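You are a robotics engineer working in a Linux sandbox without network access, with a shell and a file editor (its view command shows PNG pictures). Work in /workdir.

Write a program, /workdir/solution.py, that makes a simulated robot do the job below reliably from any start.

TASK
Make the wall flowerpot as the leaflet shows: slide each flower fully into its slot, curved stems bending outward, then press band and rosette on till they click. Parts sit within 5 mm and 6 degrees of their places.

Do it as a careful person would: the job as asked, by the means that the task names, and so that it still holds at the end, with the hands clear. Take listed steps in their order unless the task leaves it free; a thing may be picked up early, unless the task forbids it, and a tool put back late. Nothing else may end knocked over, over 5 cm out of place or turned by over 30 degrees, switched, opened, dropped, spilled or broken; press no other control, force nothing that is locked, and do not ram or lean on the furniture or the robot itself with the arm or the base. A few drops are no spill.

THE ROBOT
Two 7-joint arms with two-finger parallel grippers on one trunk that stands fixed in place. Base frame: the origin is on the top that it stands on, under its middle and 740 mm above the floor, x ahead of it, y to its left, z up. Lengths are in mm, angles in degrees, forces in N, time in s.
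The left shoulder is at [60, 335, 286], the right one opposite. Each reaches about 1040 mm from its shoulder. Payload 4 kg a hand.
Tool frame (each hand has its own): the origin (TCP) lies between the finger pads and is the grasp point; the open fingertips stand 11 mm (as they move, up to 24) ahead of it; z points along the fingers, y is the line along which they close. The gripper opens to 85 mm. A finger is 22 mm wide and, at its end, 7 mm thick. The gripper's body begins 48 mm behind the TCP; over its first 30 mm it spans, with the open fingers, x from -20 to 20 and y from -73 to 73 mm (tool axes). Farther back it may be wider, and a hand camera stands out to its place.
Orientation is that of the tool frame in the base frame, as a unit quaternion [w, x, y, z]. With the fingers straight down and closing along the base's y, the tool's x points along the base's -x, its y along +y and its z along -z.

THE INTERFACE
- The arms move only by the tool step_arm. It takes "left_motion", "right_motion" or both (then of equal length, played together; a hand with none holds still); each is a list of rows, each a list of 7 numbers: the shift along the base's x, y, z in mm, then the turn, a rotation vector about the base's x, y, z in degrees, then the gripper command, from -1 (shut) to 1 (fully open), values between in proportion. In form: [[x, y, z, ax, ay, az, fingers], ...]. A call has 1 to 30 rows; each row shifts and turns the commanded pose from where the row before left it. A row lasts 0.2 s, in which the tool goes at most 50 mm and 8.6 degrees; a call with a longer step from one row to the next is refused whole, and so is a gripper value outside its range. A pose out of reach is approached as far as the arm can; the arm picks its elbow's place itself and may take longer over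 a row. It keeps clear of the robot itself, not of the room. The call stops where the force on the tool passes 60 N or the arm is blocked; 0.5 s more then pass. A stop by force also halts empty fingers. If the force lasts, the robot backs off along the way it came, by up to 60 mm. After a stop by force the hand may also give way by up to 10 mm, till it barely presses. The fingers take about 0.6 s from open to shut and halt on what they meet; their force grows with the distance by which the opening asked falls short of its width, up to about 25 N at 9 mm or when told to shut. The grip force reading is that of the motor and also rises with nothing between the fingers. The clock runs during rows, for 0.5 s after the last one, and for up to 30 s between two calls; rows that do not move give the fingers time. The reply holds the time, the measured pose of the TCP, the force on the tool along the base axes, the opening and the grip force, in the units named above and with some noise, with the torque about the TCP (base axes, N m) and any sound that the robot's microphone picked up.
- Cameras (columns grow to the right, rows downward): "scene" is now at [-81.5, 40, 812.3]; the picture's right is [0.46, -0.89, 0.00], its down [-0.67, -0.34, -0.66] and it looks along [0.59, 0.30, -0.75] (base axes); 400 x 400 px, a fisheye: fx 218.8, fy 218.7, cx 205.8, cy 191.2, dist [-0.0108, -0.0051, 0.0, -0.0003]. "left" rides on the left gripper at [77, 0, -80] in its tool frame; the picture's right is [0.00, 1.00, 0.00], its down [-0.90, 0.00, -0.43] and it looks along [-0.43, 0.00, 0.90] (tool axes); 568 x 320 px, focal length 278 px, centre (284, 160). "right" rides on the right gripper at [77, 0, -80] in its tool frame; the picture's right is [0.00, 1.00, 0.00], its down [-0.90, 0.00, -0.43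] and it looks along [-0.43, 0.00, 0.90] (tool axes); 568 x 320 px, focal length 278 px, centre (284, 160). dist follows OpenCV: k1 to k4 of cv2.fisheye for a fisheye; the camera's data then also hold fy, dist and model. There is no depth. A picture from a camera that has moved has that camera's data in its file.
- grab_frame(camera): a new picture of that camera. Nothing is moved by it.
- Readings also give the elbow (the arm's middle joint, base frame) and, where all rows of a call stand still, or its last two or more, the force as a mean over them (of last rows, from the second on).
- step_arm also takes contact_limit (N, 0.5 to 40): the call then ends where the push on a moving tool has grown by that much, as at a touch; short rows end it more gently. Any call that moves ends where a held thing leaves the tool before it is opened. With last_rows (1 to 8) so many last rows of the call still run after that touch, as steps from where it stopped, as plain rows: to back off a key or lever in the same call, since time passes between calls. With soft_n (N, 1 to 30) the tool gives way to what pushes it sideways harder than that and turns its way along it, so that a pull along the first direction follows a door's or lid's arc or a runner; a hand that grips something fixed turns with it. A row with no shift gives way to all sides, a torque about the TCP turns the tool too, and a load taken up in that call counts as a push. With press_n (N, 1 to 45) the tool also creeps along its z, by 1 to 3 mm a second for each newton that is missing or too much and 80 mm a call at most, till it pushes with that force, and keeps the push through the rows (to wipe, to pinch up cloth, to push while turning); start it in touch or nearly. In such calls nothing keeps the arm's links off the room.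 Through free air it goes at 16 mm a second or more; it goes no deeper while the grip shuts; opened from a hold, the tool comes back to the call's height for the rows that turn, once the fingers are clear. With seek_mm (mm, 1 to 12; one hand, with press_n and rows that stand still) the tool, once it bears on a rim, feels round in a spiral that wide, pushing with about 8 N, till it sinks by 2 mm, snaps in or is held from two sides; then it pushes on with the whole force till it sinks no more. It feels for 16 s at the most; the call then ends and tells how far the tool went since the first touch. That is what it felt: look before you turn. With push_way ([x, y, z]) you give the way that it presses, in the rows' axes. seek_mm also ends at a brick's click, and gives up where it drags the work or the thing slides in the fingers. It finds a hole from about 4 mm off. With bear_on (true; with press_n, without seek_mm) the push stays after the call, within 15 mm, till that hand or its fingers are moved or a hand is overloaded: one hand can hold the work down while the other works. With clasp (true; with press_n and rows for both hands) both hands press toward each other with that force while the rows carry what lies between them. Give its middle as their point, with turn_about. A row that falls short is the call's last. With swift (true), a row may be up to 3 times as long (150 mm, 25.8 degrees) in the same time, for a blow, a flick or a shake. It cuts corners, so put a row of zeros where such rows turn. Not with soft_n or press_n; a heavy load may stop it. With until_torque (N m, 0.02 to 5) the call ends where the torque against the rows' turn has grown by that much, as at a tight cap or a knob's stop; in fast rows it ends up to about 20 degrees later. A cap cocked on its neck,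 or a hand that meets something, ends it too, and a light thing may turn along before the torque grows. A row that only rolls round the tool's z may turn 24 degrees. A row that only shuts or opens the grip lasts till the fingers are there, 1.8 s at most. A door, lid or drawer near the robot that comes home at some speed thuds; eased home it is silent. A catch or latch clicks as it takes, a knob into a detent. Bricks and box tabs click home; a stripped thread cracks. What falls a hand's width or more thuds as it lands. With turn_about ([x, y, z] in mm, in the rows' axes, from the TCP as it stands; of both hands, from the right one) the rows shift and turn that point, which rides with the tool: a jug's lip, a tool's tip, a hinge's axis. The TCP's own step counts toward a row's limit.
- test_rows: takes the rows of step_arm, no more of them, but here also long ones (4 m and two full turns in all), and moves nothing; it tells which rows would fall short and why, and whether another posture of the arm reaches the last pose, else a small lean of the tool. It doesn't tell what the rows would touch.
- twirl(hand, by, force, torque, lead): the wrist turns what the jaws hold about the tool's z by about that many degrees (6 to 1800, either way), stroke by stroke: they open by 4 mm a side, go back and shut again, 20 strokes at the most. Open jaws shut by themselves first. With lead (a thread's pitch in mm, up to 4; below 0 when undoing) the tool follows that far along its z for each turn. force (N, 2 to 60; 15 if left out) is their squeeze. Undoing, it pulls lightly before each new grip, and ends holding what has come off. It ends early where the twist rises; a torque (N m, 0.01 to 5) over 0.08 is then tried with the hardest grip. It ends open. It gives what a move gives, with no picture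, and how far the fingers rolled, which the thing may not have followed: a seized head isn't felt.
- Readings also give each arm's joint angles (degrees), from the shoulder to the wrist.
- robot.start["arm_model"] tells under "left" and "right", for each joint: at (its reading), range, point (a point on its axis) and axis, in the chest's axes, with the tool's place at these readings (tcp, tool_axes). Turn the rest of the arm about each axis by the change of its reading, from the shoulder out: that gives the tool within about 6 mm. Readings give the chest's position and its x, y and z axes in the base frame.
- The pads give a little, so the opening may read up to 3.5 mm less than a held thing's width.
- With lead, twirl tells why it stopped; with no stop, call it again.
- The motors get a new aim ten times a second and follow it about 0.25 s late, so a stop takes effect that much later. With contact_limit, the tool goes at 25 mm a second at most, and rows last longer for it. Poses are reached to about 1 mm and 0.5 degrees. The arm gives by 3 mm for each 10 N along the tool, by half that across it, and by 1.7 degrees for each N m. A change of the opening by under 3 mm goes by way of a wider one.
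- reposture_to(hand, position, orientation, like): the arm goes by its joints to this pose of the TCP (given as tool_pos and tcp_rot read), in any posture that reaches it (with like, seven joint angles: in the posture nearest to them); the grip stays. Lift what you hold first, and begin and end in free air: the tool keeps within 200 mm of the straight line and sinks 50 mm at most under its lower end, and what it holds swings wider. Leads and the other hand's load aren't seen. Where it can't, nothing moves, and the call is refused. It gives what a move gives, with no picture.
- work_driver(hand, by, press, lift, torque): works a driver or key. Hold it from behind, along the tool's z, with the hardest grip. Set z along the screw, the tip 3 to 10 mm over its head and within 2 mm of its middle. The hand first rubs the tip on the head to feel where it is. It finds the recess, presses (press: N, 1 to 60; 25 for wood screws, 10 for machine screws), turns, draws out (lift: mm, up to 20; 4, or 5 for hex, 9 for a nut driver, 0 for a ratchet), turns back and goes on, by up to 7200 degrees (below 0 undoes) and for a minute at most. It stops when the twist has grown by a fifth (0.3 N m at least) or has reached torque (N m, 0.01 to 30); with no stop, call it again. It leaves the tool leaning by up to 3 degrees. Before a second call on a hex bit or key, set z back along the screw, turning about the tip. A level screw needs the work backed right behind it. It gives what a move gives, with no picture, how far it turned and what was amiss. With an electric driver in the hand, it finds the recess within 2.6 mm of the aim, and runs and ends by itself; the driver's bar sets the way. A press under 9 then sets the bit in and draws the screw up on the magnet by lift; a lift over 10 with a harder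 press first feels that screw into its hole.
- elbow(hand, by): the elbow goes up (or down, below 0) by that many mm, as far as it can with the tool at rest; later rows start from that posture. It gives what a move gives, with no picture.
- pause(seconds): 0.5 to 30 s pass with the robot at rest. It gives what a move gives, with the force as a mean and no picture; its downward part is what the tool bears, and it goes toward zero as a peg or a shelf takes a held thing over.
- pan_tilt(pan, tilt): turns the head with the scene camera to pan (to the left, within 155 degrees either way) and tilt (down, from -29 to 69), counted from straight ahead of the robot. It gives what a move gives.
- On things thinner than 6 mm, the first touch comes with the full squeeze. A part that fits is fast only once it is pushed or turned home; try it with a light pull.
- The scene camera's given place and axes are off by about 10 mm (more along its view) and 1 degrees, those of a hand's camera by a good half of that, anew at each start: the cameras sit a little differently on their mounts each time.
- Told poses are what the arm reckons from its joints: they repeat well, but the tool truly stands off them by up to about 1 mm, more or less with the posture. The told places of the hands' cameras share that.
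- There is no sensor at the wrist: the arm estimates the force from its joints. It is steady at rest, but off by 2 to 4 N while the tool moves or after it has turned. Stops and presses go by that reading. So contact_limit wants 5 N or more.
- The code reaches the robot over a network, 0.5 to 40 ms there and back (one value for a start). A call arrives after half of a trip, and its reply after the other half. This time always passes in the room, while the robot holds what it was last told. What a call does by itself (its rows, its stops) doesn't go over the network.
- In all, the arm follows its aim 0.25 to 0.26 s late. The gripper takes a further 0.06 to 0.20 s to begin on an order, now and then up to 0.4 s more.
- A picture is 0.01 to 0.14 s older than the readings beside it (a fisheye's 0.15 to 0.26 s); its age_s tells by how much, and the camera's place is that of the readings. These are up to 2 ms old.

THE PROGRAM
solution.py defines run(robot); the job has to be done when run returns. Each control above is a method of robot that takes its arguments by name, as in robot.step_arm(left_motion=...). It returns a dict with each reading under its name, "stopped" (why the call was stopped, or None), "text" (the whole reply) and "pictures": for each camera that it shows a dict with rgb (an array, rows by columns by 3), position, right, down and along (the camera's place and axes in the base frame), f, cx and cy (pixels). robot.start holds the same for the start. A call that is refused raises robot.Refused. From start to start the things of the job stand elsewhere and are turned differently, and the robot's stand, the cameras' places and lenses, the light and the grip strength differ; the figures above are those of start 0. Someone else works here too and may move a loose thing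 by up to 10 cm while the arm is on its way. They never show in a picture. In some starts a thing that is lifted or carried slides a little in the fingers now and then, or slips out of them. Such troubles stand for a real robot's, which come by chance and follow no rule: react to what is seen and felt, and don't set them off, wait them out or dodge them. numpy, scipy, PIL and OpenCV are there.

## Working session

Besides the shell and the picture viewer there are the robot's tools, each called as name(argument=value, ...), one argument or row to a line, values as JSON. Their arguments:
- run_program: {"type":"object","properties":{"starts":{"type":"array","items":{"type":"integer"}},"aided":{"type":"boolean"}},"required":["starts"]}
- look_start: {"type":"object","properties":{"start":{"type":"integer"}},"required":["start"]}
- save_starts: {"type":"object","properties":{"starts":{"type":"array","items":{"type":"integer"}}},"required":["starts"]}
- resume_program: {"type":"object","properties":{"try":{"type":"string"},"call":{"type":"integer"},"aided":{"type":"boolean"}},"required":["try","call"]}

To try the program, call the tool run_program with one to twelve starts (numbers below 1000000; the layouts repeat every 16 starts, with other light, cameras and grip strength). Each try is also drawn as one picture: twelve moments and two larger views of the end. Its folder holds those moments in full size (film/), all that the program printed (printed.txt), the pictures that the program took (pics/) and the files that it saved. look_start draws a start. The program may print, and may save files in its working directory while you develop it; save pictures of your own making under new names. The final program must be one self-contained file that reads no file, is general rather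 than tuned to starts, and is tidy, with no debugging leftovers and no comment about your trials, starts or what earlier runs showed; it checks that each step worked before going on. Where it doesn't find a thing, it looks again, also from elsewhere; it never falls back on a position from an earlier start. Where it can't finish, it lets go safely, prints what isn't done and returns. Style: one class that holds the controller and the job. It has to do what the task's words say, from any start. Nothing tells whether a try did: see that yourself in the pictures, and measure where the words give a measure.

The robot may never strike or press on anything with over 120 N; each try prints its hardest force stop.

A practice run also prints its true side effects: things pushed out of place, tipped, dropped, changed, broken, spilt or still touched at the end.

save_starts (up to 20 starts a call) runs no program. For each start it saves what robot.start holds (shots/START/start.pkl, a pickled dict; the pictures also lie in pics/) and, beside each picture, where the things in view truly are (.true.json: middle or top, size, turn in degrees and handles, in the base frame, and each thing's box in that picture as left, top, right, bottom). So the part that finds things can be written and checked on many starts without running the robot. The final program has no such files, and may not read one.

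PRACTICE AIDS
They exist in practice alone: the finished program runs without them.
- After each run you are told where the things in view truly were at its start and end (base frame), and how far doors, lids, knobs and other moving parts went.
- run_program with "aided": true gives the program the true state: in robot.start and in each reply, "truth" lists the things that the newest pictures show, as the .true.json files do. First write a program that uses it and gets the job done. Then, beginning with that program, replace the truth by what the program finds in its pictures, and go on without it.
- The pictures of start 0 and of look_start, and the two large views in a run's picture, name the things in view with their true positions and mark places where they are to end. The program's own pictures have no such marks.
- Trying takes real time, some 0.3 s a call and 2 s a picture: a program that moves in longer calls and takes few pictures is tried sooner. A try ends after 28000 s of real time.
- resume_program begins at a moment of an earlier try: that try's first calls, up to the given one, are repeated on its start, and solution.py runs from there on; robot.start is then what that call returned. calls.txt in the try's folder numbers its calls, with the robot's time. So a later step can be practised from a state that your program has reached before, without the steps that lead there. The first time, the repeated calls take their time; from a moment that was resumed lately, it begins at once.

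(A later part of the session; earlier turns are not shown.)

```bash
cd /workdir && ls && wc -l src/*.py && cat src/d_plan.py
```

```text
__pycache__
dev
final.py
pics
runs
shots
solution.py
src
start0
  199 src/a_shapes.py
  251 src/b_vision.py
  130 src/c_arms.py
  299 src/d_plan.py
  626 src/e_job.py
 1505 total


# ---------------------------------------------------------------- grips

LIFT, HOVER, LEAF_AT = 65, 60, 100


def grip(x, y, heading, lean, width, opening, floor=0):
    """A grip in a part's frame: the fingertips come down around (x, y), to 3 mm above the floor."""
    stance = np.array([x, y, heading, floor + 3 + 11 * abs(np.sin(np.radians(lean))), lean])
    stance[[0, 1, 3]] -= fingertips(width) * tool_axes(stance)[:, 2]
    corners = lattice((-12, 0, 12), np.outer((1, -1), opening / 2 + np.array([0, 7, 14])).ravel())
    return {"stance": stance, "width": width, "opening": opening, "at": x,
            "footprint": placed(corners, (x, y, heading))}


def shank_grips(name, leans):
    """Grips just short of the leaf; a positive lean tips the wrist toward the flower's head."""
    return [grip((84 if SLOTS[name] == 0 else 77) - 0.25 * max(lean, 0), 0, heading, lean * sign, 12, 26)
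            for lean in leans for heading, sign in ((0, 1), (180, -1))]


def neck_grips(name, leans):
    """Grips between leaf and head, near the point where the flower balances."""
    x, y, bend, width = {0: (149, 0, 0, 12), 16: (136, 2.6, 4.6, 12), 32: (144.5, 9.5, 23, 24)}[abs(SLOTS[name])]
    side = np.sign(SLOTS[name])
    return [grip(x - 0.12 * lean, y * side, bend * side + heading, lean * sign, width, width + 12)
            for lean in leans for heading, sign in ((0, 1), (180, -1))]


GRIPS = {name: neck_grips(name, (0, 20, -20)) for name in SLOTS}
SHANK_GRIPS = {name: shank_grips(name, (0, 20, -20)) for name in SLOTS}
GRIPS["pot"] = [grip(*CENTRE_PEG[:2], heading, lean, 6, 30, PLATE - 1.5)
                for lean in (0, 12, -12) for heading in range(0, 360, 45)]
GRIPS["band"] = [grip(-3, 0, heading, lean, 27, 44) for lean in (0, 20, -20) for heading in (90, -90)]
GRIPS["rosette"] = [grip(0, 0, heading, lean, 39, 56) for lean in (0, 20, -20) for heading in range(18, 360, 36)]
HOLDS = np.array([grip(-38, 0, way + heading, lean * sign, 0, 0, PLATE - 3)["stance"] for lean in (20, 35)
                  for way in (180, 140, 220, 100, 260) for heading, sign in ((0, 1), (180, -1))])


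# ---------------------------------------------------------------- the table

CELL, CORNER, CELLS = 10, np.array([-200, -900]), (90, 220)
LEVELS = np.arange(0, 301, 30)


def cell_of(points):
    index = np.rint((points[..., :2] - CORNER) / CELL).astype(int)
    return np.clip(index[..., 0], 0, CELLS[0] - 1), np.clip(index[..., 1], 0, CELLS[1] - 1)


def chart_table(views, poses):
    """The table's front edge, and at each level the distance to what stands there besides the parts.

    Nothing reaches up to a point through which some view sees the bare table. The chart also holds where the
    parts lie, the stances that the arms turn out not to reach, and the leeway by which a plan may cut its margins.
    """
    cells = lattice(*map(np.arange, CELLS)) * CELL + CORNER
    bodies = np.vstack([placed(PARTS[name]["body"], pose) for name, pose in poses.items()])
    clear = np.zeros((len(LEVELS), len(cells)), bool)
    for view in views:
        bare = (view["label"] == TABLE).astype(np.uint8)
        for height in (0, 15, 30):
            for u, v in project(view, np.c_[bodies, np.full(len(bodies), height)]):
                cv2.circle(bare, (round(u), round(v)), 7, 1, -1)
        bare = cv2.morphologyEx(cv2.medianBlur(bare, 7), cv2.MORPH_OPEN, np.ones((11, 11), np.uint8))
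        for k, level in enumerate(LEVELS):
            clear[k] |= label_at({"label": bare}, project(view, np.c_[cells, np.full(len(cells), level)])) == 1
    clear, (x, y) = np.logical_or.accumulate(clear).reshape(-1, *CELLS), cells.T.reshape(2, *CELLS)
    among = (y[0] > bodies[:, 1].min()) & (y[0] < bodies[:, 1].max())
    edge = np.percentile(np.where(ndimage.binary_opening(clear[0], np.ones((9, 1))), x, 0).max(0)[among], 30)
    end = bodies[:, 1].max() + 10
    clear |= (x >= edge - CELL) | ((y > end) & (x > 100))
    for cx, cy, radius in COLUMNS:
        clear &= np.hypot(x - cx, y - cy) > radius
    return {"edge": edge, "end": end, "poses": poses, "barred": {hand: [] for hand in SIDE}, "leeway": 0,
            "room": np.array([ndimage.distance_transform_edt(level) * CELL - CELL / 2 for level in clear])}


def room(table, points, height=0):
    """How far points at a height are from what stands on the table."""
    level = np.clip(height / LEVELS[1], 0, len(LEVELS) - 1).astype(int)
    return table["room"][(level, *cell_of(points))] + 0.9 * table["leeway"]


def support(table, name, poses):
    """How far a part's weight bears inside the table's front edge and its end."""
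    points = placed([BALANCE[name]] if name in SLOTS else 0.8 * PARTS[name]["body"][::4], poses)
    return ((table["edge"], table["end"]) - points).min((-1, -2))


def fits_on_table(table, name, poses):
    body = placed(PARTS[name]["body"][::4], poses)
    return ((support(table, name, poses) > 18 - table["leeway"] / 2) & (room(table, body).min(-1) > 15)
            & (body[..., 1].max(-1) < table["end"] + table["leeway"]))


def attainable(table, hand, stances):
    """Which stances the arm can take, clear of the room and of the other arm at rest."""
    stances, leeway = np.asarray(stances, float), table["leeway"]
    fine = np.array(posture(hand, stances, leeway)[1])
    for barred in table["barred"][hand]:
        fine &= (np.abs(wrap(stances - barred, np.array([1e4, 1e4, 360, 1e4, 360]))) > (20, 20, 12, 20, 4)).any(-1)
    if fine.any():
        balls = arm_balls(hand, stances[fine])
        body = balls[:, 1:len(HAND_BALLS)]
        other = arm_balls(OTHER_HAND[hand], rest(OTHER_HAND[hand]))
        to_columns = np.linalg.norm(balls[:, :len(HAND_BALLS), None, :2] - COLUMNS[:, :2], axis=-1)
        fine[fine] = (((room(table, body, body[..., 2] - 0.7 * body[..., 3]) - body[..., 3]).min(-1) > 5)
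                      & (to_columns - HAND_BALLS[:, 3:] > KEEP_OUT - leeway / 2).all((-1, -2))
                      & (gap_between(balls, other) > 18 - leeway))
    return fine


def can_grip(table, hand, grip, poses):
    stances = stance_at(poses, grip["stance"])
    fine = attainable(table, hand, stances) & (room(table, placed(grip["footprint"], poses)).min(-1) > 0)
    fine[fine] = attainable(table, hand, aloft(stances[fine]))
    return fine


# ---------------------------------------------------------------- planning

def work_zone(pot, name):
    """The points of the table that the step with this part needs for itself."""
    if name not in SLOTS:
        return placed(1.03 * PARTS["pot"]["body"], pot)
    shape = np.vstack([PARTS[name]["body"][::2], GRIPS[name][0]["footprint"], shank_grips(name, [0])[0]["footprint"]])
    radii = np.linspace(SEATED, mouth_radius(name, 6) + 10, 6)
    return np.concatenate([placed(shape, in_lane(pot, name, radius)) for radius in radii], -2)


def in_the_way(points, poses, margin):
    tree = cKDTree(points)
    return [name for name, pose in poses.items() if tree.query(placed(PARTS[name]["body"], pose))[0].min() < margin]


def lane_view(pot, name, heading):
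    """Stances from which both the pot and the flower in its lane are seen."""
    middle = in_lane(pot, name, 185)
    return viewpoints(middle, [heading], (15, 5, 25, -5), 300)


def plan_slide(table, pot, name, held=True):
    """The best way to slide a flower in while the other hand holds the pot down (or else rests), or None."""
    holds, best = stance_at(pot, HOLDS), None
    ends = np.array([lane_start(pot, name), in_lane(pot, name, SEATED)])
    for hand, holder in OTHER_HAND.items():
        reached = attainable(table, holder, np.array([holds, aloft(holds)])).all(0)
        usable = holds[reached] if held else rest(holder)[None]
        if not len(usable):
            continue
        holder_balls = arm_balls(holder, usable)
        for shank, neck in zip(shank_grips(name, (0, 15)), neck_grips(name, (0, 15))):
            if not (can_grip(table, hand, shank, ends).all() and can_grip(table, hand, neck, ends[1:]).all()):
                continue
            stances = np.vstack([stance_at(ends, shank["stance"]), stance_at(ends[1:], neck["stance"])])
            views = lane_view(pot, name, stances[0, 2])
            views = views[attainable(table, hand, views)]
            if not len(views) or np.ptp(posture(hand, stances)[0][:, 6]) > 90:
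                continue
            balls = arm_balls(hand, np.vstack([stances, raised(stances, HOVER)]))
            gaps = gap_between(balls[:, None], holder_balls).min(0)
            view_gaps = gap_between(arm_balls(hand, views)[:, None],
                                    np.concatenate([holder_balls, arm_balls(holder, aloft(usable))], 1))
            gaps = np.minimum(gaps, view_gaps.max(0))
            askew = np.abs(np.sin(np.radians(usable[:, 2] - pot[2])))
            merits = np.minimum(gaps, 45) - 0.5 * abs(shank["stance"][4]) - (0.2 + 0.3 * askew) * np.abs(usable[:, 4])
            k = merits.argmax()
            if gaps[k] > 18 - table["leeway"] and (best is None or merits[k] > best["merit"]):
                best = {"hand": hand, "shank": shank, "neck": neck, "merit": merits[k],
                        "hold": HOLDS[reached][k] if held else None,
                        "view": views[(view_gaps[:, k] >= min(gaps[k], 30)).argmax()]}
    return best


def grips_at(table, name, pose, grips=GRIPS):
    """The ways to grip a part at a pose, the plainest first: (hand, grip)."""
    return [(hand, grip) for grip in grips.get(name, ()) for hand in SIDE if can_grip(table, hand, grip, pose[None])[0]]


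def choose_site(table):
    """Where to build: room for all flowers, work for both hands, and few parts to move away."""
    poses = table["poses"]
    sites = np.vstack([poses["pot"], lattice(np.arange(40, table["edge"], 15), np.arange(-400, table["end"], 20),
                                             np.arange(-180, 180, 7.5))])
    sites = sites[fits_on_table(table, "pot", sites)]
    for name in SLOTS:
        sites = sites[fits_on_table(table, name, lane_start(sites, name))]
        sites = sites[fits_on_table(table, name, in_lane(sites, name, SEATED))]
    for name in SLOTS:
        sites = sites[np.any([np.any([posture(hand, stance_at(in_lane(sites, name, 110), shank["stance"]))[1]
                                      for shank in shank_grips(name, (0, 15))], 0)
                              & np.any([posture(holder, stance_at(sites, hold))[1] for hold in HOLDS], 0)
                              for hand, holder in OTHER_HAND.items()], 0)]
    slack = np.min([np.minimum(support(table, name, lane_start(sites, name)),
                               room(table, placed(PARTS[name]["body"][::4], lane_start(sites, name))).min(-1))
                    for name in SLOTS], 0)
    order, costs = list(PARTS), -np.minimum(slack, 50) / 20
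    for k, name in enumerate(order[1:], 1):
        others = cKDTree(placed(PARTS[name]["body"], poses[name]))
        zone = np.vstack([work_zone((0, 0, 0), step)[::9] for step in order[:k]])
        costs += others.query(placed(zone, sites), distance_upper_bound=20)[0].min(-1) < 20
    found = []
    for k in np.argsort(costs):
        if len(found) >= 6 or (found and costs[k] > min(found)[0] + 0.5):
            break
        merits = []
        for name in reversed(SLOTS):
            plan = plan_slide(table, sites[k], name)
            if plan is None:
                break
            merits.append(plan["merit"])
        else:
            if all(grips_at(table, name, set_down_at(sites[k], name)) for name in PARTS):
                found.append((costs[k] + (41 - min(merits)) / 20, k))
    return sites[min(found)[1]] if found else None


def between(start, end, share):
    """Stances on the straight way from one to another, turning the short way round."""
    change = end - start
    change[..., 2] = wrap(change[..., 2])
    return start[..., None, :] + share[:, None] * change[..., None, :]


def plan_way(table, hand, name, grip, start, goal):
    """Stances through which a lifted part stays over the table and clear of what stands on it, or None.

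    The head of a flower held by its shank may trail on the table, and so has to go round the other parts.
    """
    trails, body = name in SLOTS and grip["at"] < LEAF_AT, PARTS[name]["body"][::4]
    others = cKDTree(np.vstack([placed(PARTS[n]["body"], pose) for n, pose in table["poses"].items() if n != name]))
    first, last = raised(stance_at([start, goal], grip["stance"]), LIFT)
    grid = lattice(np.arange(100, table["edge"], 35), np.arange(-400, table["end"], 50), np.arange(-180, 180, 30))
    stops = np.vstack([first, np.c_[grid, np.tile(first[3:], (len(grid), 1))]])
    stops = stops[posture(hand, stops, table["leeway"])[1] | (np.arange(len(stops)) == 0)]
    lengths = sum(np.hypot(*(stops - end)[:, :2].T) + np.abs(wrap((stops - end)[:, 2])) for end in (first, last))
    lengths[0] = 0
    in_hand = relative(grip["stance"], (0, 0, 0))
    for batch in np.split(stops[np.argsort(lengths)], (1, 30, 100, 200, 400, 700))[:-1]:
        share = np.linspace(0, 1, 16)
        ways = np.concatenate([between(first, batch, share), between(batch, last, share)], 1)
        loads = compose(ways[..., :3], in_hand)
        slack = np.minimum(room(table, placed(body, loads), 0 if trails else LIFT).min(-1), support(table, name, loads))
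        fine = ((slack >= np.minimum(15, slack[:, [0, -1]].min(-1, keepdims=True) - 1)).all(-1)
                & (np.abs(np.diff(posture(hand, ways)[0][..., 6])) < 60).all(-1))
        if trails:
            fine &= (others.query(placed(body[body[:, 0] > LEAF_AT], loads[:, 1:]))[0] > 12).all((-1, -2))
        fine[fine] = attainable(table, hand, ways[fine]).all(-1)
        if fine.any():
            return np.array([first, batch[fine.argmax()], last])
    return None


def grips_for(table, name, grips):
    """The ways to pick a part up where it lies, or None: (hand, grip, parts under the fingers)."""
    others = dict(table["poses"])
    pose = others.pop(name)
    ways = [(hand, grip, in_the_way(placed(grip["footprint"], pose), others, 5))
            for hand, grip in grips_at(table, name, pose, grips)]
    return sorted(ways, key=lambda way: len(way[2])) or None


def plan_carry(table, name, start, goal, ways):
    """How to take a part to a goal in one go, or None."""
    for hand, grip, *_ in ways:
        if can_grip(table, hand, grip, goal[None])[0]:
            way = plan_way(table, hand, name, grip, start, goal)
            if way is not None:
                return {"hand": hand, "grip": grip, "goal": goal, "way": way}
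    return None


def plan_parking(table, name, reserved, final, ways):
    """How to put a part down at a free spot from which it can later be taken to its final pose, or None."""
    poses, taken = table["poses"], np.zeros(CELLS, bool)
    for points in reserved + [placed(PARTS[n]["body"], pose) for n, pose in poses.items() if n != name]:
        taken[cell_of(points)] = True
    free = ndimage.distance_transform_edt(~ndimage.binary_closing(taken)) * CELL
    turns = [0] if name == "rosette" else np.arange(-180, 180, 15)
    spots = lattice(np.arange(20, table["edge"] + 20, 20), np.arange(-500, table["end"], 20),
                    poses[name][2] + np.array(turns))
    spots = spots[fits_on_table(table, name, spots) & (support(table, name, spots) > 35)]
    shape = np.vstack([PARTS[name]["body"][::3], GRIPS[name][0]["footprint"]])
    slack = free[cell_of(placed(shape, spots))].min(-1)
    costs = (np.hypot(*(spots - poses[name])[:, :2].T) + np.abs(wrap(spots[:, 2] - poses[name][2]))
             - 12 * np.minimum(slack, 40))
    spots = spots[slack >= 20][np.argsort(costs[slack >= 20])]
    onward = grips_at(table, name, final)
    for batch in np.split(spots, range(200, len(spots), 200)) if ways and onward else ():
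        for options in (ways, onward):
            batch = batch[np.any([can_grip(table, *option[:2], batch) for option in options], 0)]
        for spot in batch[:40:5]:
            if plan_carry(table, name, spot, final, [way for way in onward if can_grip(table, *way, spot[None])[0]]):
                plan = plan_carry(table, name, poses[name], spot, ways)
                if plan:
                    return plan
    return None
```

```bash
cd /workdir && cat src/e_job.py
```

```text
# ---------------------------------------------------------------- the job

ORDER = list(PARTS)
SURVEYS = ({"left": (160, 480, 800), "right": (-480, -160, 160)}, {"left": (0, 320, 640), "right": (-640, -320, 0)})
NUDGES = ((0, 0), (-1.5, 0), (1.5, 0), (-1, 1.8), (-1, -1.8), (-3, 0))
MOST_STEPS, MOST_MISSES = 120, 10
PROPPED = 12  # about how high a part lies that leans on another
GIVE = 0.3  # mm by which the arm yields to each newton along the tool


class Florist:
    """Drives the robot through the leaflet's steps, looking before and after each of them.

    A step that goes wrong raises InterruptedError: the hands let go, and the job is planned anew from
    what is seen then. LookupError means that a part, or a way to go on, can't be found.
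    """

    def __init__(self, robot):
        self.robot, self.state = robot, robot.start
        self.stance = {hand: stance_of(*self.tool(hand)) for hand in SIDE}
        self.fingers = dict.fromkeys(SIDE, 1.0)
        self.mounts = {hand: np.zeros(6) for hand in SIDE}
        self.table = self.site = self.load = None
        self.poses = {}
        self.entered, self.clicked, self.doubtful, self.strays = set(), set(), set(), set()
        self.misses, self.straightened = dict.fromkeys(PARTS, 0), dict.fromkeys(SLOTS, 0)
        self.seat = None
        self.snapped = self.reviewed = False

    # ------------------------------------------------------------ moving

    def tool(self, hand):
        w, x, y, z = self.state[hand + "_tcp_rot"]
        return np.array(self.state[hand + "_tool_pos"], float), Rotation.from_quat([x, y, z, w]).as_matrix()

    def command(self, hand, stance, control, /, **arguments):
        """Makes a call that takes a hand to a stance; tells whether it ran to its end."""
        self.state = control(**arguments)
        self.snapped |= any(sound in self.state.get("heard", "") for sound in ("snap", "click"))
        elsewhere = self.state["stopped"] or "press_n" in arguments
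        self.stance[hand] = stance_of(*self.tool(hand)) if elsewhere else np.array(stance)
        if self.load and self.load["hand"] == hand:
            self.poses[self.load["name"]] = compose(self.stance[hand][:3], self.load["in_hand"])
        return not self.state["stopped"]

    def reposture(self, hand, stance):
        """Goes to a stance by the joints, in the planned posture; tells whether the hand got there."""
        x, y, z, w = Rotation.from_matrix(tool_axes(stance)).as_quat().tolist()
        try:
            self.command(hand, stance, self.robot.reposture_to, hand=hand, position=position(stance).tolist(),
                         orientation=[w, x, y, z], like=np.clip(posture(hand, stance)[0], -174, 174).tolist())
        except self.robot.Refused:
            if near(self.stance[hand], stance, 150, 60):
                self.move(hand, stance)
        return np.linalg.norm(self.tool(hand)[0] - position(stance)) < 6

    def swing(self, hand, stance):
        """Goes to a stance, high above the table if it is far; later plans avoid one that can't be reached."""
        via = stance
        if not near(self.stance[hand], stance, 160, 65):
            self.lift(hand, AIRWAY)
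            via = aloft(stance)
        if not (self.reposture(hand, via) and (via[3] == stance[3] or self.move(hand, stance))):
            self.stance[hand] = stance_of(*self.tool(hand))
            if self.load and "held thing" in (self.state["stopped"] or ""):
                raise InterruptedError(f"the {self.load['name']} has slipped out of the fingers")
            if self.table:
                self.table["barred"][hand].append(stance)
            raise InterruptedError(f"the {hand} hand did not get to its place")

    def move(self, hand, stance, step=30, **options):
        """Goes straight to a stance."""
        shift = position(stance) - position(self.stance[hand])
        turn = Rotation.from_matrix(tool_axes(stance) @ tool_axes(self.stance[hand]).T).as_rotvec(degrees=True)
        count = min(30, int(max(np.linalg.norm(shift) / step, np.linalg.norm(turn) / 5)) + 1)
        rows = [[*(shift / count).tolist(), *(turn / count).tolist(), self.fingers[hand]]] * count
        return self.command(hand, stance, self.robot.step_arm, **{hand + "_motion": rows}, **options)

    def stay(self, hand, rows=1, **options):
        self.command(hand, self.stance[hand], self.robot.step_arm,
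                     **{hand + "_motion": [[0] * 6 + [self.fingers[hand]]] * rows}, **options)

    def set_fingers(self, hand, opening):
        order = float(np.clip(opening / 42.5 - 1, -1, 1))
        if order != self.fingers[hand]:
            self.fingers[hand] = order
            self.stay(hand)

    def lift(self, hand, height, step=30):
        """Goes straight up to a height, also if the move is cut short as the fingers come off something."""
        for _ in range(4):
            if self.stance[hand][3] < height - 2:
                self.move(hand, raised(self.stance[hand], height - self.stance[hand][3]), step)

    def rise(self, hand):
        """Takes a hand that is low up above all parts."""
        if self.stance[hand][3] < 80:
            self.lift(hand, self.stance[hand][3] + HOVER)

    def lower(self, hand, height):
        """Goes straight down; tells whether the hand got near that height before it met something."""
        for _ in range(2):
            if self.stance[hand][3] > height + 6:
                self.move(hand, raised(self.stance[hand], height - self.stance[hand][3]), contact_limit=8)
        return self.stance[hand][3] <= height + 6

    def is_resting(self, hand):
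        return np.allclose(self.stance[hand], rest(hand))

    def retire(self, hand):
        self.rise(hand)
        if not self.is_resting(hand):
            self.swing(hand, rest(hand))

    def hands(self):
        """Both hands, the one that is out at work first."""
        return sorted(SIDE, key=self.is_resting)

    # ------------------------------------------------------------ what is where

    def offset(self, name):
        """A flower's tip along and across its slot from where it belongs, and its turn."""
        return relative(in_lane(self.poses["pot"], name, self.seat or SEATED), self.poses[name])

    def error(self, name):
        """How far a flower's tip or its middle is from its place."""
        along, across, turn = self.offset(name)
        return np.hypot(max(along, 0), max(abs(across), abs(across + 120 * np.radians(turn))))

    def is_lined_up(self, name, spare=0):
        """Whether a flower lies in its lane. One that overlaps the pot and wasn't slid in lies on top of it."""
        along, across, turn = self.offset(name)
        mouth = mouth_radius(name, 6) - SEATED
        return max((-8 if name in self.entered else mouth) - along, along - mouth - 25, abs(across) - 9,
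                   abs(turn) - 6) < spare

    def touched_by(self, name):
        others = {other: pose for other, pose in self.poses.items() if other != name}
        return in_the_way(placed(PARTS[name]["body"], self.poses[name]), others, 5)

    def level(self, name):
        """About the height at which a part lies. A stray, one that left the fingers on its way, may lie on others."""
        if name not in self.strays:
            return PLATE if name in self.clicked else 0
        middle = placed([BALANCE.get(name, (0, 0))], self.poses[name])
        if name != "pot" and depth_in(placed(POT_OUTLINE, self.poses["pot"]), middle)[0] > 0:
            return PLATE
        return PROPPED if self.touched_by(name) else 0

    def riders(self):
        """The parts that stick in the pot or sit on it."""
        return [name for name in SLOTS if self.is_lined_up(name)
                and SEATED + self.offset(name)[0] < mouth_radius(name, 0) - 5] + sorted(self.clicked)

    def record(self, name, pose):
        """Takes note of where a part lies; what rides on the pot goes with it."""
        if name == "pot":
            for rider in self.riders():
                self.poses[rider] = compose(pose, relative(self.poses["pot"], self.poses[rider]))
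            self.reviewed &= near(pose, self.poses["pot"], 4, 2)
        heading = self.poses[name][2]
        self.poses[name] = np.r_[pose[:2], wrap(heading + wrap(pose[2] - heading, PERIOD.get(name, 360)))]

    # ------------------------------------------------------------ seeing

    def shoot(self, hand):
        other = OTHER_HAND[hand]
        own_links = arm_balls(hand, self.stance[hand])[-LINK_BALLS // 2:]
        return {"hand": hand, "picture": self.robot.grab_frame(camera=hand)["pictures"][hand],
                "tool": self.tool(hand), "opening": self.state[hand + "_opening"],
                "robot": np.vstack([COLUMN_BALLS, own_links, arm_balls(other, self.stance[other])])}

    def look(self, hand):
        return make_view(self.shoot(hand), self.mounts[hand])

    def look_from(self, hand, stance):
        self.swing(hand, stance)
        self.set_fingers(hand, 85)
        return self.look(hand)

    def sight(self, view, name):
        """Fits a part near where it is believed to be; tells whether it is there."""
        if name == "pot":
            covers = [solid(other, self.poses[other], PLATE) for other in self.clicked]
        else:
            covers = [solid("pot", self.poses["pot"])] if name in SLOTS and name not in self.strays else []
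        fit = follow(hiding(view, covers), name, self.poses[name], self.level(name))
        if is_sound(fit):
            self.record(name, fit["pose"])
        return is_sound(fit)

    def sight_stray(self, view, name):
        """Fits a part that has come down anywhere near where it was last held; tells whether it is there."""
        last = self.poses[name]
        others = [(other, self.poses[other], self.level(other)) for other in ORDER if other != name]
        self.poses[name] = rummage(view, name, last, others)
        seen = self.sight(view, name) and self.sight(view, name)
        if not seen:
            self.poses[name] = last
        return seen

    def notice(self, view, wanted):
        """Takes note of loose parts that have moved; tells whether the wanted one is in view."""
        found = False
        for name, fit in detect(view, ORDER).items():
            if name == wanted and fit["seen"] > 0.7 and fit["score"] > LEAST_SCORE.get(name, 0.65):
                self.record(name, fit["pose"])
                found = True
            elif (fit["seen"] > 0.9 and fit["score"] > 0.85 and name not in self.riders()
                  and 12 < np.hypot(*(fit["pose"] - self.poses[name])[:2]) < 200):
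                self.record(name, fit["pose"])
        return found

    def inspect(self, hand, name, towards, height):
        """Looks at a part from above, from the posture nearest to a stance; tells whether it was seen."""
        middle = placed([PARTS[name]["body"].mean(0)], self.poses[name])[0]
        stances = viewpoints(middle, towards[2] + np.arange(0, 360, 20), (15, 0, 30, -15), height)
        stances = stances[attainable(self.table, hand, stances)]
        if not len(stances):
            return False
        self.retire(OTHER_HAND[hand])
        turn = np.abs(posture(hand, stances)[0][:, 6] - posture(hand, towards)[0][6])
        view = self.look_from(hand, stances[(turn + 2 * np.abs(stances[:, 4] - 15)).argmin()])
        seen = self.sight_stray(view, name) if name in self.strays else self.sight(view, name)
        if self.notice(view, None if seen else name):
            self.sight(view, name)
            return True
        return seen

    def find(self, hand, name, towards):
        """Finds a part again: where it was, then from higher up and other sides, then all over the table."""
        looks = ((hand, 0, 260), (hand, 90, 380), (OTHER_HAND[hand], 0, 320), (hand, -90, 320))
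        if not (any(self.inspect(looker, name, towards + (0, 0, turn, 0, 0), height) for looker, turn, height in looks)
                or any(self.notice(make_view(shot, self.mounts[shot["hand"]]), name)
                       for stops in SURVEYS for shot in self.scan(stops))):
            raise LookupError(f"the {name} is nowhere to be seen")
        self.doubtful.discard(name)
        if not self.level(name):
            self.strays.discard(name)

    def scan(self, stops, hands=SIDE):
        """Yields pictures from high up that together cover the table."""
        for hand in hands:
            self.retire(OTHER_HAND[hand])
            self.set_fingers(hand, 85)
            yield from self.tour(hand, [np.array([370, y, 180, 420, 5.0]) for y in stops[hand]])

    def tour(self, hand, stances):
        """Yields a picture from each of the stances that the hand gets to."""
        for stance in stances:
            with suppress(InterruptedError):
                self.swing(hand, stance)
                yield self.shoot(hand)

    def sightings(self, shots):
        views = [make_view(shot, self.mounts[shot["hand"]]) for shot in shots]
        return [(view, name, fit) for view in views for name, fit in detect(view, ORDER).items()
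                if fit["seen"] > 0.6 and fit["score"] > LEAST_SCORE.get(name, 0.65)]

    def survey(self):
        """Calibrates both hand cameras, finds all parts and charts the table."""
        high, close = [], []
        for hand in SIDE:
            high += self.scan(SURVEYS[0], [hand])
            close += self.tour(hand, ring_of_views(hand, self.sightings(high)))
        for _ in range(2):
            sightings = self.sightings(high + close)
            self.mounts = calibrate([s for s in sightings if s[1] != "rosette" and s[2]["score"] > 0.7], self.mounts)
        self.poses = best_poses(self.sightings(high + close))
        if len(self.poses) < len(PARTS):
            high += self.scan(SURVEYS[1])
            self.poses = best_poses(self.sightings(high + close))
        if len(self.poses) < len(PARTS):
            raise LookupError("not found: " + ", ".join(name for name in ORDER if name not in self.poses))
        self.table = chart_table([make_view(shot, self.mounts[shot["hand"]]) for shot in high], self.poses)

    def review(self):
        """Measures the pot and all that rides on it, as the mean of views from different sides."""
        pot, riders = self.poses["pot"], self.riders()
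        pots, places = [], {name: [] for name in riders}
        for hand, turn in product(self.hands(), (0, 180, 90, -90)):
            if len(pots) >= 2 and all(places.values()):
                break
            stances = viewpoints(in_lane(pot, "yellow aster", 160), pot[2] + turn + np.array([0, 20, -20]),
                                 (15, 0, 30), 330)
            stances = stances[attainable(self.table, hand, stances)]
            if len(stances):
                self.retire(OTHER_HAND[hand])
                view = self.look_from(hand, stances[0])
                if not self.sight(view, "pot"):
                    continue
                pots.append(self.poses["pot"])
                for name in riders:
< truncated lines 296-318 >
...    self.set_fingers(hand, grip["opening"])
        self.move(hand, raised(stance, 26))
        self.load = {"hand": hand, "name": name, "grip": grip, "in_hand": relative(grip["stance"], (0, 0, 0))}
        self.move(hand, raised(stance, -min(self.level(name), PROPPED) * (self.misses[name] % 2)), contact_limit=8)
        if self.stance[hand][3] > stance[3] + 4 and name not in self.strays:
            raise InterruptedError(f"the fingers came down on something at the {name}")
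        self.set_fingers(hand, 0)
        self.check_load("is not between the fingers")

    def check_load(self, trouble="has slipped out of the fingers"):
        if not self.holds(self.load["hand"], self.load["grip"]):
            raise InterruptedError(f"the {self.load['name']} {trouble}")

    def release(self):
        hand, grip = self.load["hand"], self.load["grip"]
        self.load = None
        self.set_fingers(hand, grip["opening"])
        self.rise(hand)
        self.set_fingers(hand, 85)

    def let_go(self):
        """Sets down what is still held, and takes both hands clear of the parts."""
        if self.load:
            self.misses[self.load["name"]] += 1
            self.strays |= {self.load["name"]} - self.entered
            if self.holds(self.load["hand"], self.load["grip"]):
                self.lower(self.load["hand"], self.load["grip"]["stance"][3] + 0.5)
            self.release()
        for hand in SIDE:
            self.rise(hand)
            self.set_fingers(hand, 85)
        for hand in SIDE:
            if not any(map(self.is_resting, SIDE)):
                with suppress(InterruptedError):
                    self.retire(hand)

    def carry(self, name, plan):
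        """Picks a part up and takes it along the planned way; tells whether it still lay where that starts."""
        hand, planned = plan["hand"], self.poses[name]
        self.find(hand, name, plan["way"][0])
        if not near(self.poses[name], planned, 12, 8):
            return False
        self.retire(OTHER_HAND[hand])
        self.take(hand, name, plan["grip"])
        self.entered.discard(name)
        self.go_along(hand, plan["way"])
        return True

    def go_along(self, hand, way):
        """Lifts the held part and takes it along a way."""
        self.lift(hand, way[0, 3], 12)
        self.check_load()
        for start, end in zip(way, way[1:]):
            count = int(np.ceil(max(np.hypot(*(end - start)[:2]) / 130, abs(wrap(end[2] - start[2])) / 45)))
            for stance in between(start, end, np.arange(1, count + 1) / max(count, 1)):
                self.swing(hand, stance)
                self.check_load()

    def take_back(self, plan, reason):
        self.go_along(plan["hand"], plan["way"][::-1])
        self.doubtful |= set(in_the_way(placed(PARTS[self.load["name"]]["body"], plan["goal"]), self.poses, 110))
        raise InterruptedError(reason)

    def put_down(self, name, plan):
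        """Sets the held part down; if something lies under it, takes it back to where it came from."""
        hand = plan["hand"]
        if not self.lower(hand, plan["grip"]["stance"][3] + 0.5) and name not in self.strays:
            self.take_back(plan, f"there is something under the {name}")
        self.release()
        self.find(hand, name, self.stance[hand])

    def hold_pot(self, hand, hold):
        """Presses the pot down with the tips of the shut fingers and keeps it so."""
        pose = self.poses["pot"]
        view = self.look_from(hand, raised(stance_at(pose, hold), HOVER))
        if not (self.sight(view, "pot") and near(self.poses["pot"], pose, 8, 5)):
            raise InterruptedError("the pot is no longer where it was")
        stance, above = stance_at(self.poses["pot"], hold), 22 if "rosette" in self.clicked else 6
        self.set_fingers(hand, 0)
        self.move(hand, raised(stance, above + 8))
        self.move(hand, raised(stance, -2), 2, contact_limit=6)
        self.stay(hand, 6, press_n=12, push_way=[0, 0, -1], bear_on=True)
        if not -6 < self.stance[hand][3] - stance[3] < above:
            raise InterruptedError("the fingertips do not rest on the pot")

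    def watch_lane(self, name, plan):
        """Measures the pot and the flower in its lane, and checks that both are as the plan expects."""
        pot = self.poses["pot"]
        view = self.look_from(plan["hand"], plan["view"])
        if not (self.sight(view, "pot") and self.sight(view, name) and near(self.poses["pot"], pot, 10, 5)
                and self.is_lined_up(name, 3)):
            raise InterruptedError(f"the {name} is not in line with its slot")

    def push(self, hand, name, grip, short):
        """Grips a flower that lies in its lane, turns it into line and slides it to some way short of its seat."""
        travel = max(self.offset(name)[0] - short, 0)
        self.take(hand, name, grip)
        self.entered.add(name)
        start = (self.seat or SEATED) + self.offset(name)[0]
        in_line, goal = (raised(stance_at(in_lane(self.poses["pot"], name, r), grip["stance"]), 0.3)
                         for r in (start, start - travel))
        self.move(hand, in_line, 3)
        self.move(hand, goal, 0.7, contact_limit=9)
        self.release()

    def slide_in(self, name):
        """One hand holds the pot down while the other slides the flower along the table into its slot.

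        The first flower is pushed home hard, and shows where the pictures put the end of a slot. The others
        go only just that far, as pushing the pot away would unseat those before them.
        """
        pot = self.poses["pot"]
        plan = self.planned(plan_slide, pot, name) or self.planned(plan_slide, pot, name, False)
        if plan is None:
            raise LookupError(f"the hands can't get at the slot of the {name}")
        hand, holder = plan["hand"], OTHER_HAND[plan["hand"]]
        short = max(mouth_radius(name, 14) + 14 - plan["shank"]["at"] - SEATED, 4)
        self.reviewed = False
        self.doubtful |= {"pot", name}
        self.retire(holder)
        self.watch_lane(name, plan)
        if plan["hold"] is not None:
            self.hold_pot(holder, plan["hold"])
            self.watch_lane(name, plan)
        if self.offset(name)[0] > short + 15:
            self.push(hand, name, plan["shank"], short)
            self.watch_lane(name, plan)
        self.push(hand, name, plan["neck"], -1.3 if self.seat else -4)
        self.watch_lane(name, plan)
        if not self.seat and self.offset(name)[0] < 2:
            self.seat = SEATED + min(self.offset(name)[0] + 0.3, 0.5)
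        self.retire(holder)
        self.doubtful -= {"pot", name}

    def straighten(self, name):
        """Turns a flower that is in its slot into line, stopping short of where it would push the pot away."""
        self.straightened[name] += 1
        ways = self.planned(grips_for, name, GRIPS)
        if ways:
            hand, grip, _ = ways[0]
            self.reviewed = False
            self.retire(OTHER_HAND[hand])
            self.set_fingers(hand, 85)
            self.push(hand, name, grip, 0.8)
            self.doubtful.discard(name)

    def aim_at_pegs(self, name, plan):
        """Looks at the held part and at the pot below it; gives the stance that puts it on its pegs."""
        hand, grip = plan["hand"], plan["grip"]["stance"]
        self.lift(hand, grip[3] + PLATE + HOVER)
        self.check_load()
        view, now = make_view(dict(self.shoot(hand), robot=[]), self.mounts[hand]), stance_of(*self.tool(hand))
        fit = follow(view, name, self.poses[name], now[3] - grip[3])
        if not (is_sound(fit) and self.sight(hiding(view, [solid(name, fit["pose"], now[3] - grip[3])]), "pot")
                and near(self.goal(name), plan["goal"], 20, 10)):
            self.take_back(plan, f"the {name} is not above its pegs")
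        in_hand = self.load["in_hand"]
        slip = (relative(now, fit["pose"]) - in_hand)[:2]
        if np.hypot(*slip) > 4.5 + self.misses[name]:
            self.take_back(plan, f"the {name} has slid in the fingers")
        in_hand[:2] += 0.6 * slip
        return raised(stance_at(self.goal(name), np.r_[relative(in_hand, (0, 0, 0)), grip[3:]]), PLATE)

    def snug_up(self, hand, stance):
        """By the part just pressed on, draws the pot against the flowers, so that no slack is left in the slots."""
        slack = np.clip(np.mean([self.offset(name)[0] for name in SLOTS]) + 1, 0, 4)
        shift = placed([(slack, 0)], (0, 0, self.poses["pot"][2]))[0]
        eased = raised(self.stance[hand], GIVE * max(self.state[hand + "_wrist_force"][2], 0))
        self.move(hand, eased, 2)
        self.move(hand, np.r_[stance[:2] + shift, eased[2:]], 0.7, contact_limit=12)

    def press_on(self, name, plan):
        """Sets the band or the rosette, held above the pot, on its pegs and presses till it clicks."""
        hand = plan["hand"]
        self.snapped = self.reviewed = False
        for nudge in NUDGES:
            stance = self.aim_at_pegs(name, plan)
            stance[:2] = placed([nudge], stance[:3])[0]
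            self.move(hand, raised(stance, 14))
            self.move(hand, stance, 1, contact_limit=8)
            self.stay(hand, 8, press_n=12, push_way=[0, 0, -1])
            if not self.snapped and self.stance[hand][3] < stance[3] + 4:
                self.stay(hand, 8, press_n=30, push_way=[0, 0, -1])
            if self.snapped:
                self.clicked.add(name)
                self.snug_up(hand, stance)
                self.release()
                self.doubtful.discard(name)
                return
        self.take_back(plan, f"the {name} does not go onto its pegs")

    # ------------------------------------------------------------ the steps

    def planned(self, planner, *arguments):
        """What a planner finds with the usual margins or, failing that, with narrower ones."""
        for leeway in (0, 5, 10):
            plan = planner(dict(self.table, leeway=leeway), *arguments)
            if plan is not None:
                return plan
        return None

    def goal(self, name):
        """Where a part is to be carried."""
        return set_down_at(self.poses["pot"] if self.is_in("pot") else self.site, name)

    def is_in(self, name):
        if name == "pot":
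            return near(self.poses["pot"], self.site, 8, 3) or bool(self.riders())
        return self.is_lined_up(name) and self.offset(name)[0] < 4 if name in SLOTS else name in self.clicked

    def is_crooked(self, name):
        return self.straightened[name] < 5 and self.error(name) > 2.6 + 0.2 * self.straightened[name]

    def ways_to_take(self, name):
        """The grips for a part that leave the other parts alone, if there are any; after misses, others first."""
        ways = self.planned(grips_for, name, GRIPS) or self.planned(grips_for, name, SHANK_GRIPS) or []
        ways = [way for way in ways if not way[2]] or ways
        skipped = self.misses[name] // 2 % max(len(ways), 1)
        return ways[skipped:] + ways[:skipped]

    def put_aside(self, name, keep_clear=()):
        """Moves a part to a spot that no step before its own needs, and from which a hand can bring it on."""
        pot = self.poses["pot"] if self.is_in("pot") else self.site
        reserved = [work_zone(pot, step) for step in ORDER[:ORDER.index(name)]] + list(keep_clear)
        plan = self.planned(plan_parking, name, reserved, self.goal(name), self.ways_to_take(name))
        if plan is None:
            raise LookupError(f"there is no way to move the {name}")
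        if self.carry(name, plan):
            self.put_down(name, plan)

    def lift_off(self, name):
        """Takes a stray part off those that it has fallen on."""
        below = self.touched_by(name)
        self.put_aside(name)
        self.doubtful.update(below)

    def bring(self, name):
        """Does the next thing that the step with this part needs."""
        loose = {other: self.poses[other] for other in ORDER[1:] if other != name and other not in self.riders()}
        blocking = in_the_way(work_zone(self.site if name == "pot" else self.poses["pot"], name), loose, 8)
        if blocking and name not in ON_PEGS:
            return self.put_aside(blocking[0])
        if name in SLOTS and self.is_lined_up(name):
            return self.slide_in(name)
        if support(self.table, name, self.goal(name)) < 0:
            raise LookupError(f"the {name} would fall off the table")
        ways = self.ways_to_take(name)
        for other in ways[0][2] if ways else ():
            if other in loose and any(not way[2] for way in self.ways_to_take(other)):
                return self.put_aside(other, [placed(ways[0][1]["footprint"], self.poses[name])])
        plan = self.planned(plan_carry, name, self.poses[name], self.goal(name), ways)
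        if plan is None:
            return self.put_aside(name)
        if self.carry(name, plan):
            self.press_on(name, plan) if name in ON_PEGS else self.put_down(name, plan)

    def advance(self):
        """Does what is due next; tells whether there was anything left to do."""
        missing = [name for name in ORDER if not self.is_in(name)]
        crooked = [name for name in SLOTS if self.is_crooked(name)]
        if self.doubtful:
            hand = self.hands()[0]
            self.find(hand, min(self.doubtful, key=ORDER.index), self.stance[hand])
        elif self.strays:
            self.lift_off(min(self.strays))
        elif missing and missing[0] not in ON_PEGS:
            self.bring(missing[0])
        elif not self.reviewed:
            self.review()
        elif crooked:
            for name in crooked:
                self.straighten(name)
        elif missing:
            self.bring(missing[0])
        else:
            return False
        return True

    def work(self):
        for _ in range(MOST_STEPS):
            try:
                if not self.advance():
                    return
            except InterruptedError as setback:
                print("Setback:", setback)
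                self.let_go()
            if max(self.misses.values()) >= MOST_MISSES:
                raise LookupError("the same part fails time and again")

    def build(self):
        try:
            self.survey()
            self.site = self.planned(choose_site)
            if self.site is None:
                raise LookupError("there is no room to build")
            self.work()
        except (LookupError, InterruptedError, self.robot.Refused) as trouble:
            print("Stopped:", trouble)
        self.let_go()
        for hand in self.hands():
            with suppress(InterruptedError):
                self.retire(hand)
        undone = [name for name in ORDER[1:]
                  if self.site is None or not self.is_in(name) or (name in SLOTS and self.error(name) > 5)]
        print("Not done: " + ", ".join(undone) if undone else "The flowerpot is finished.")


def run(robot):
    Florist(robot).build()
```

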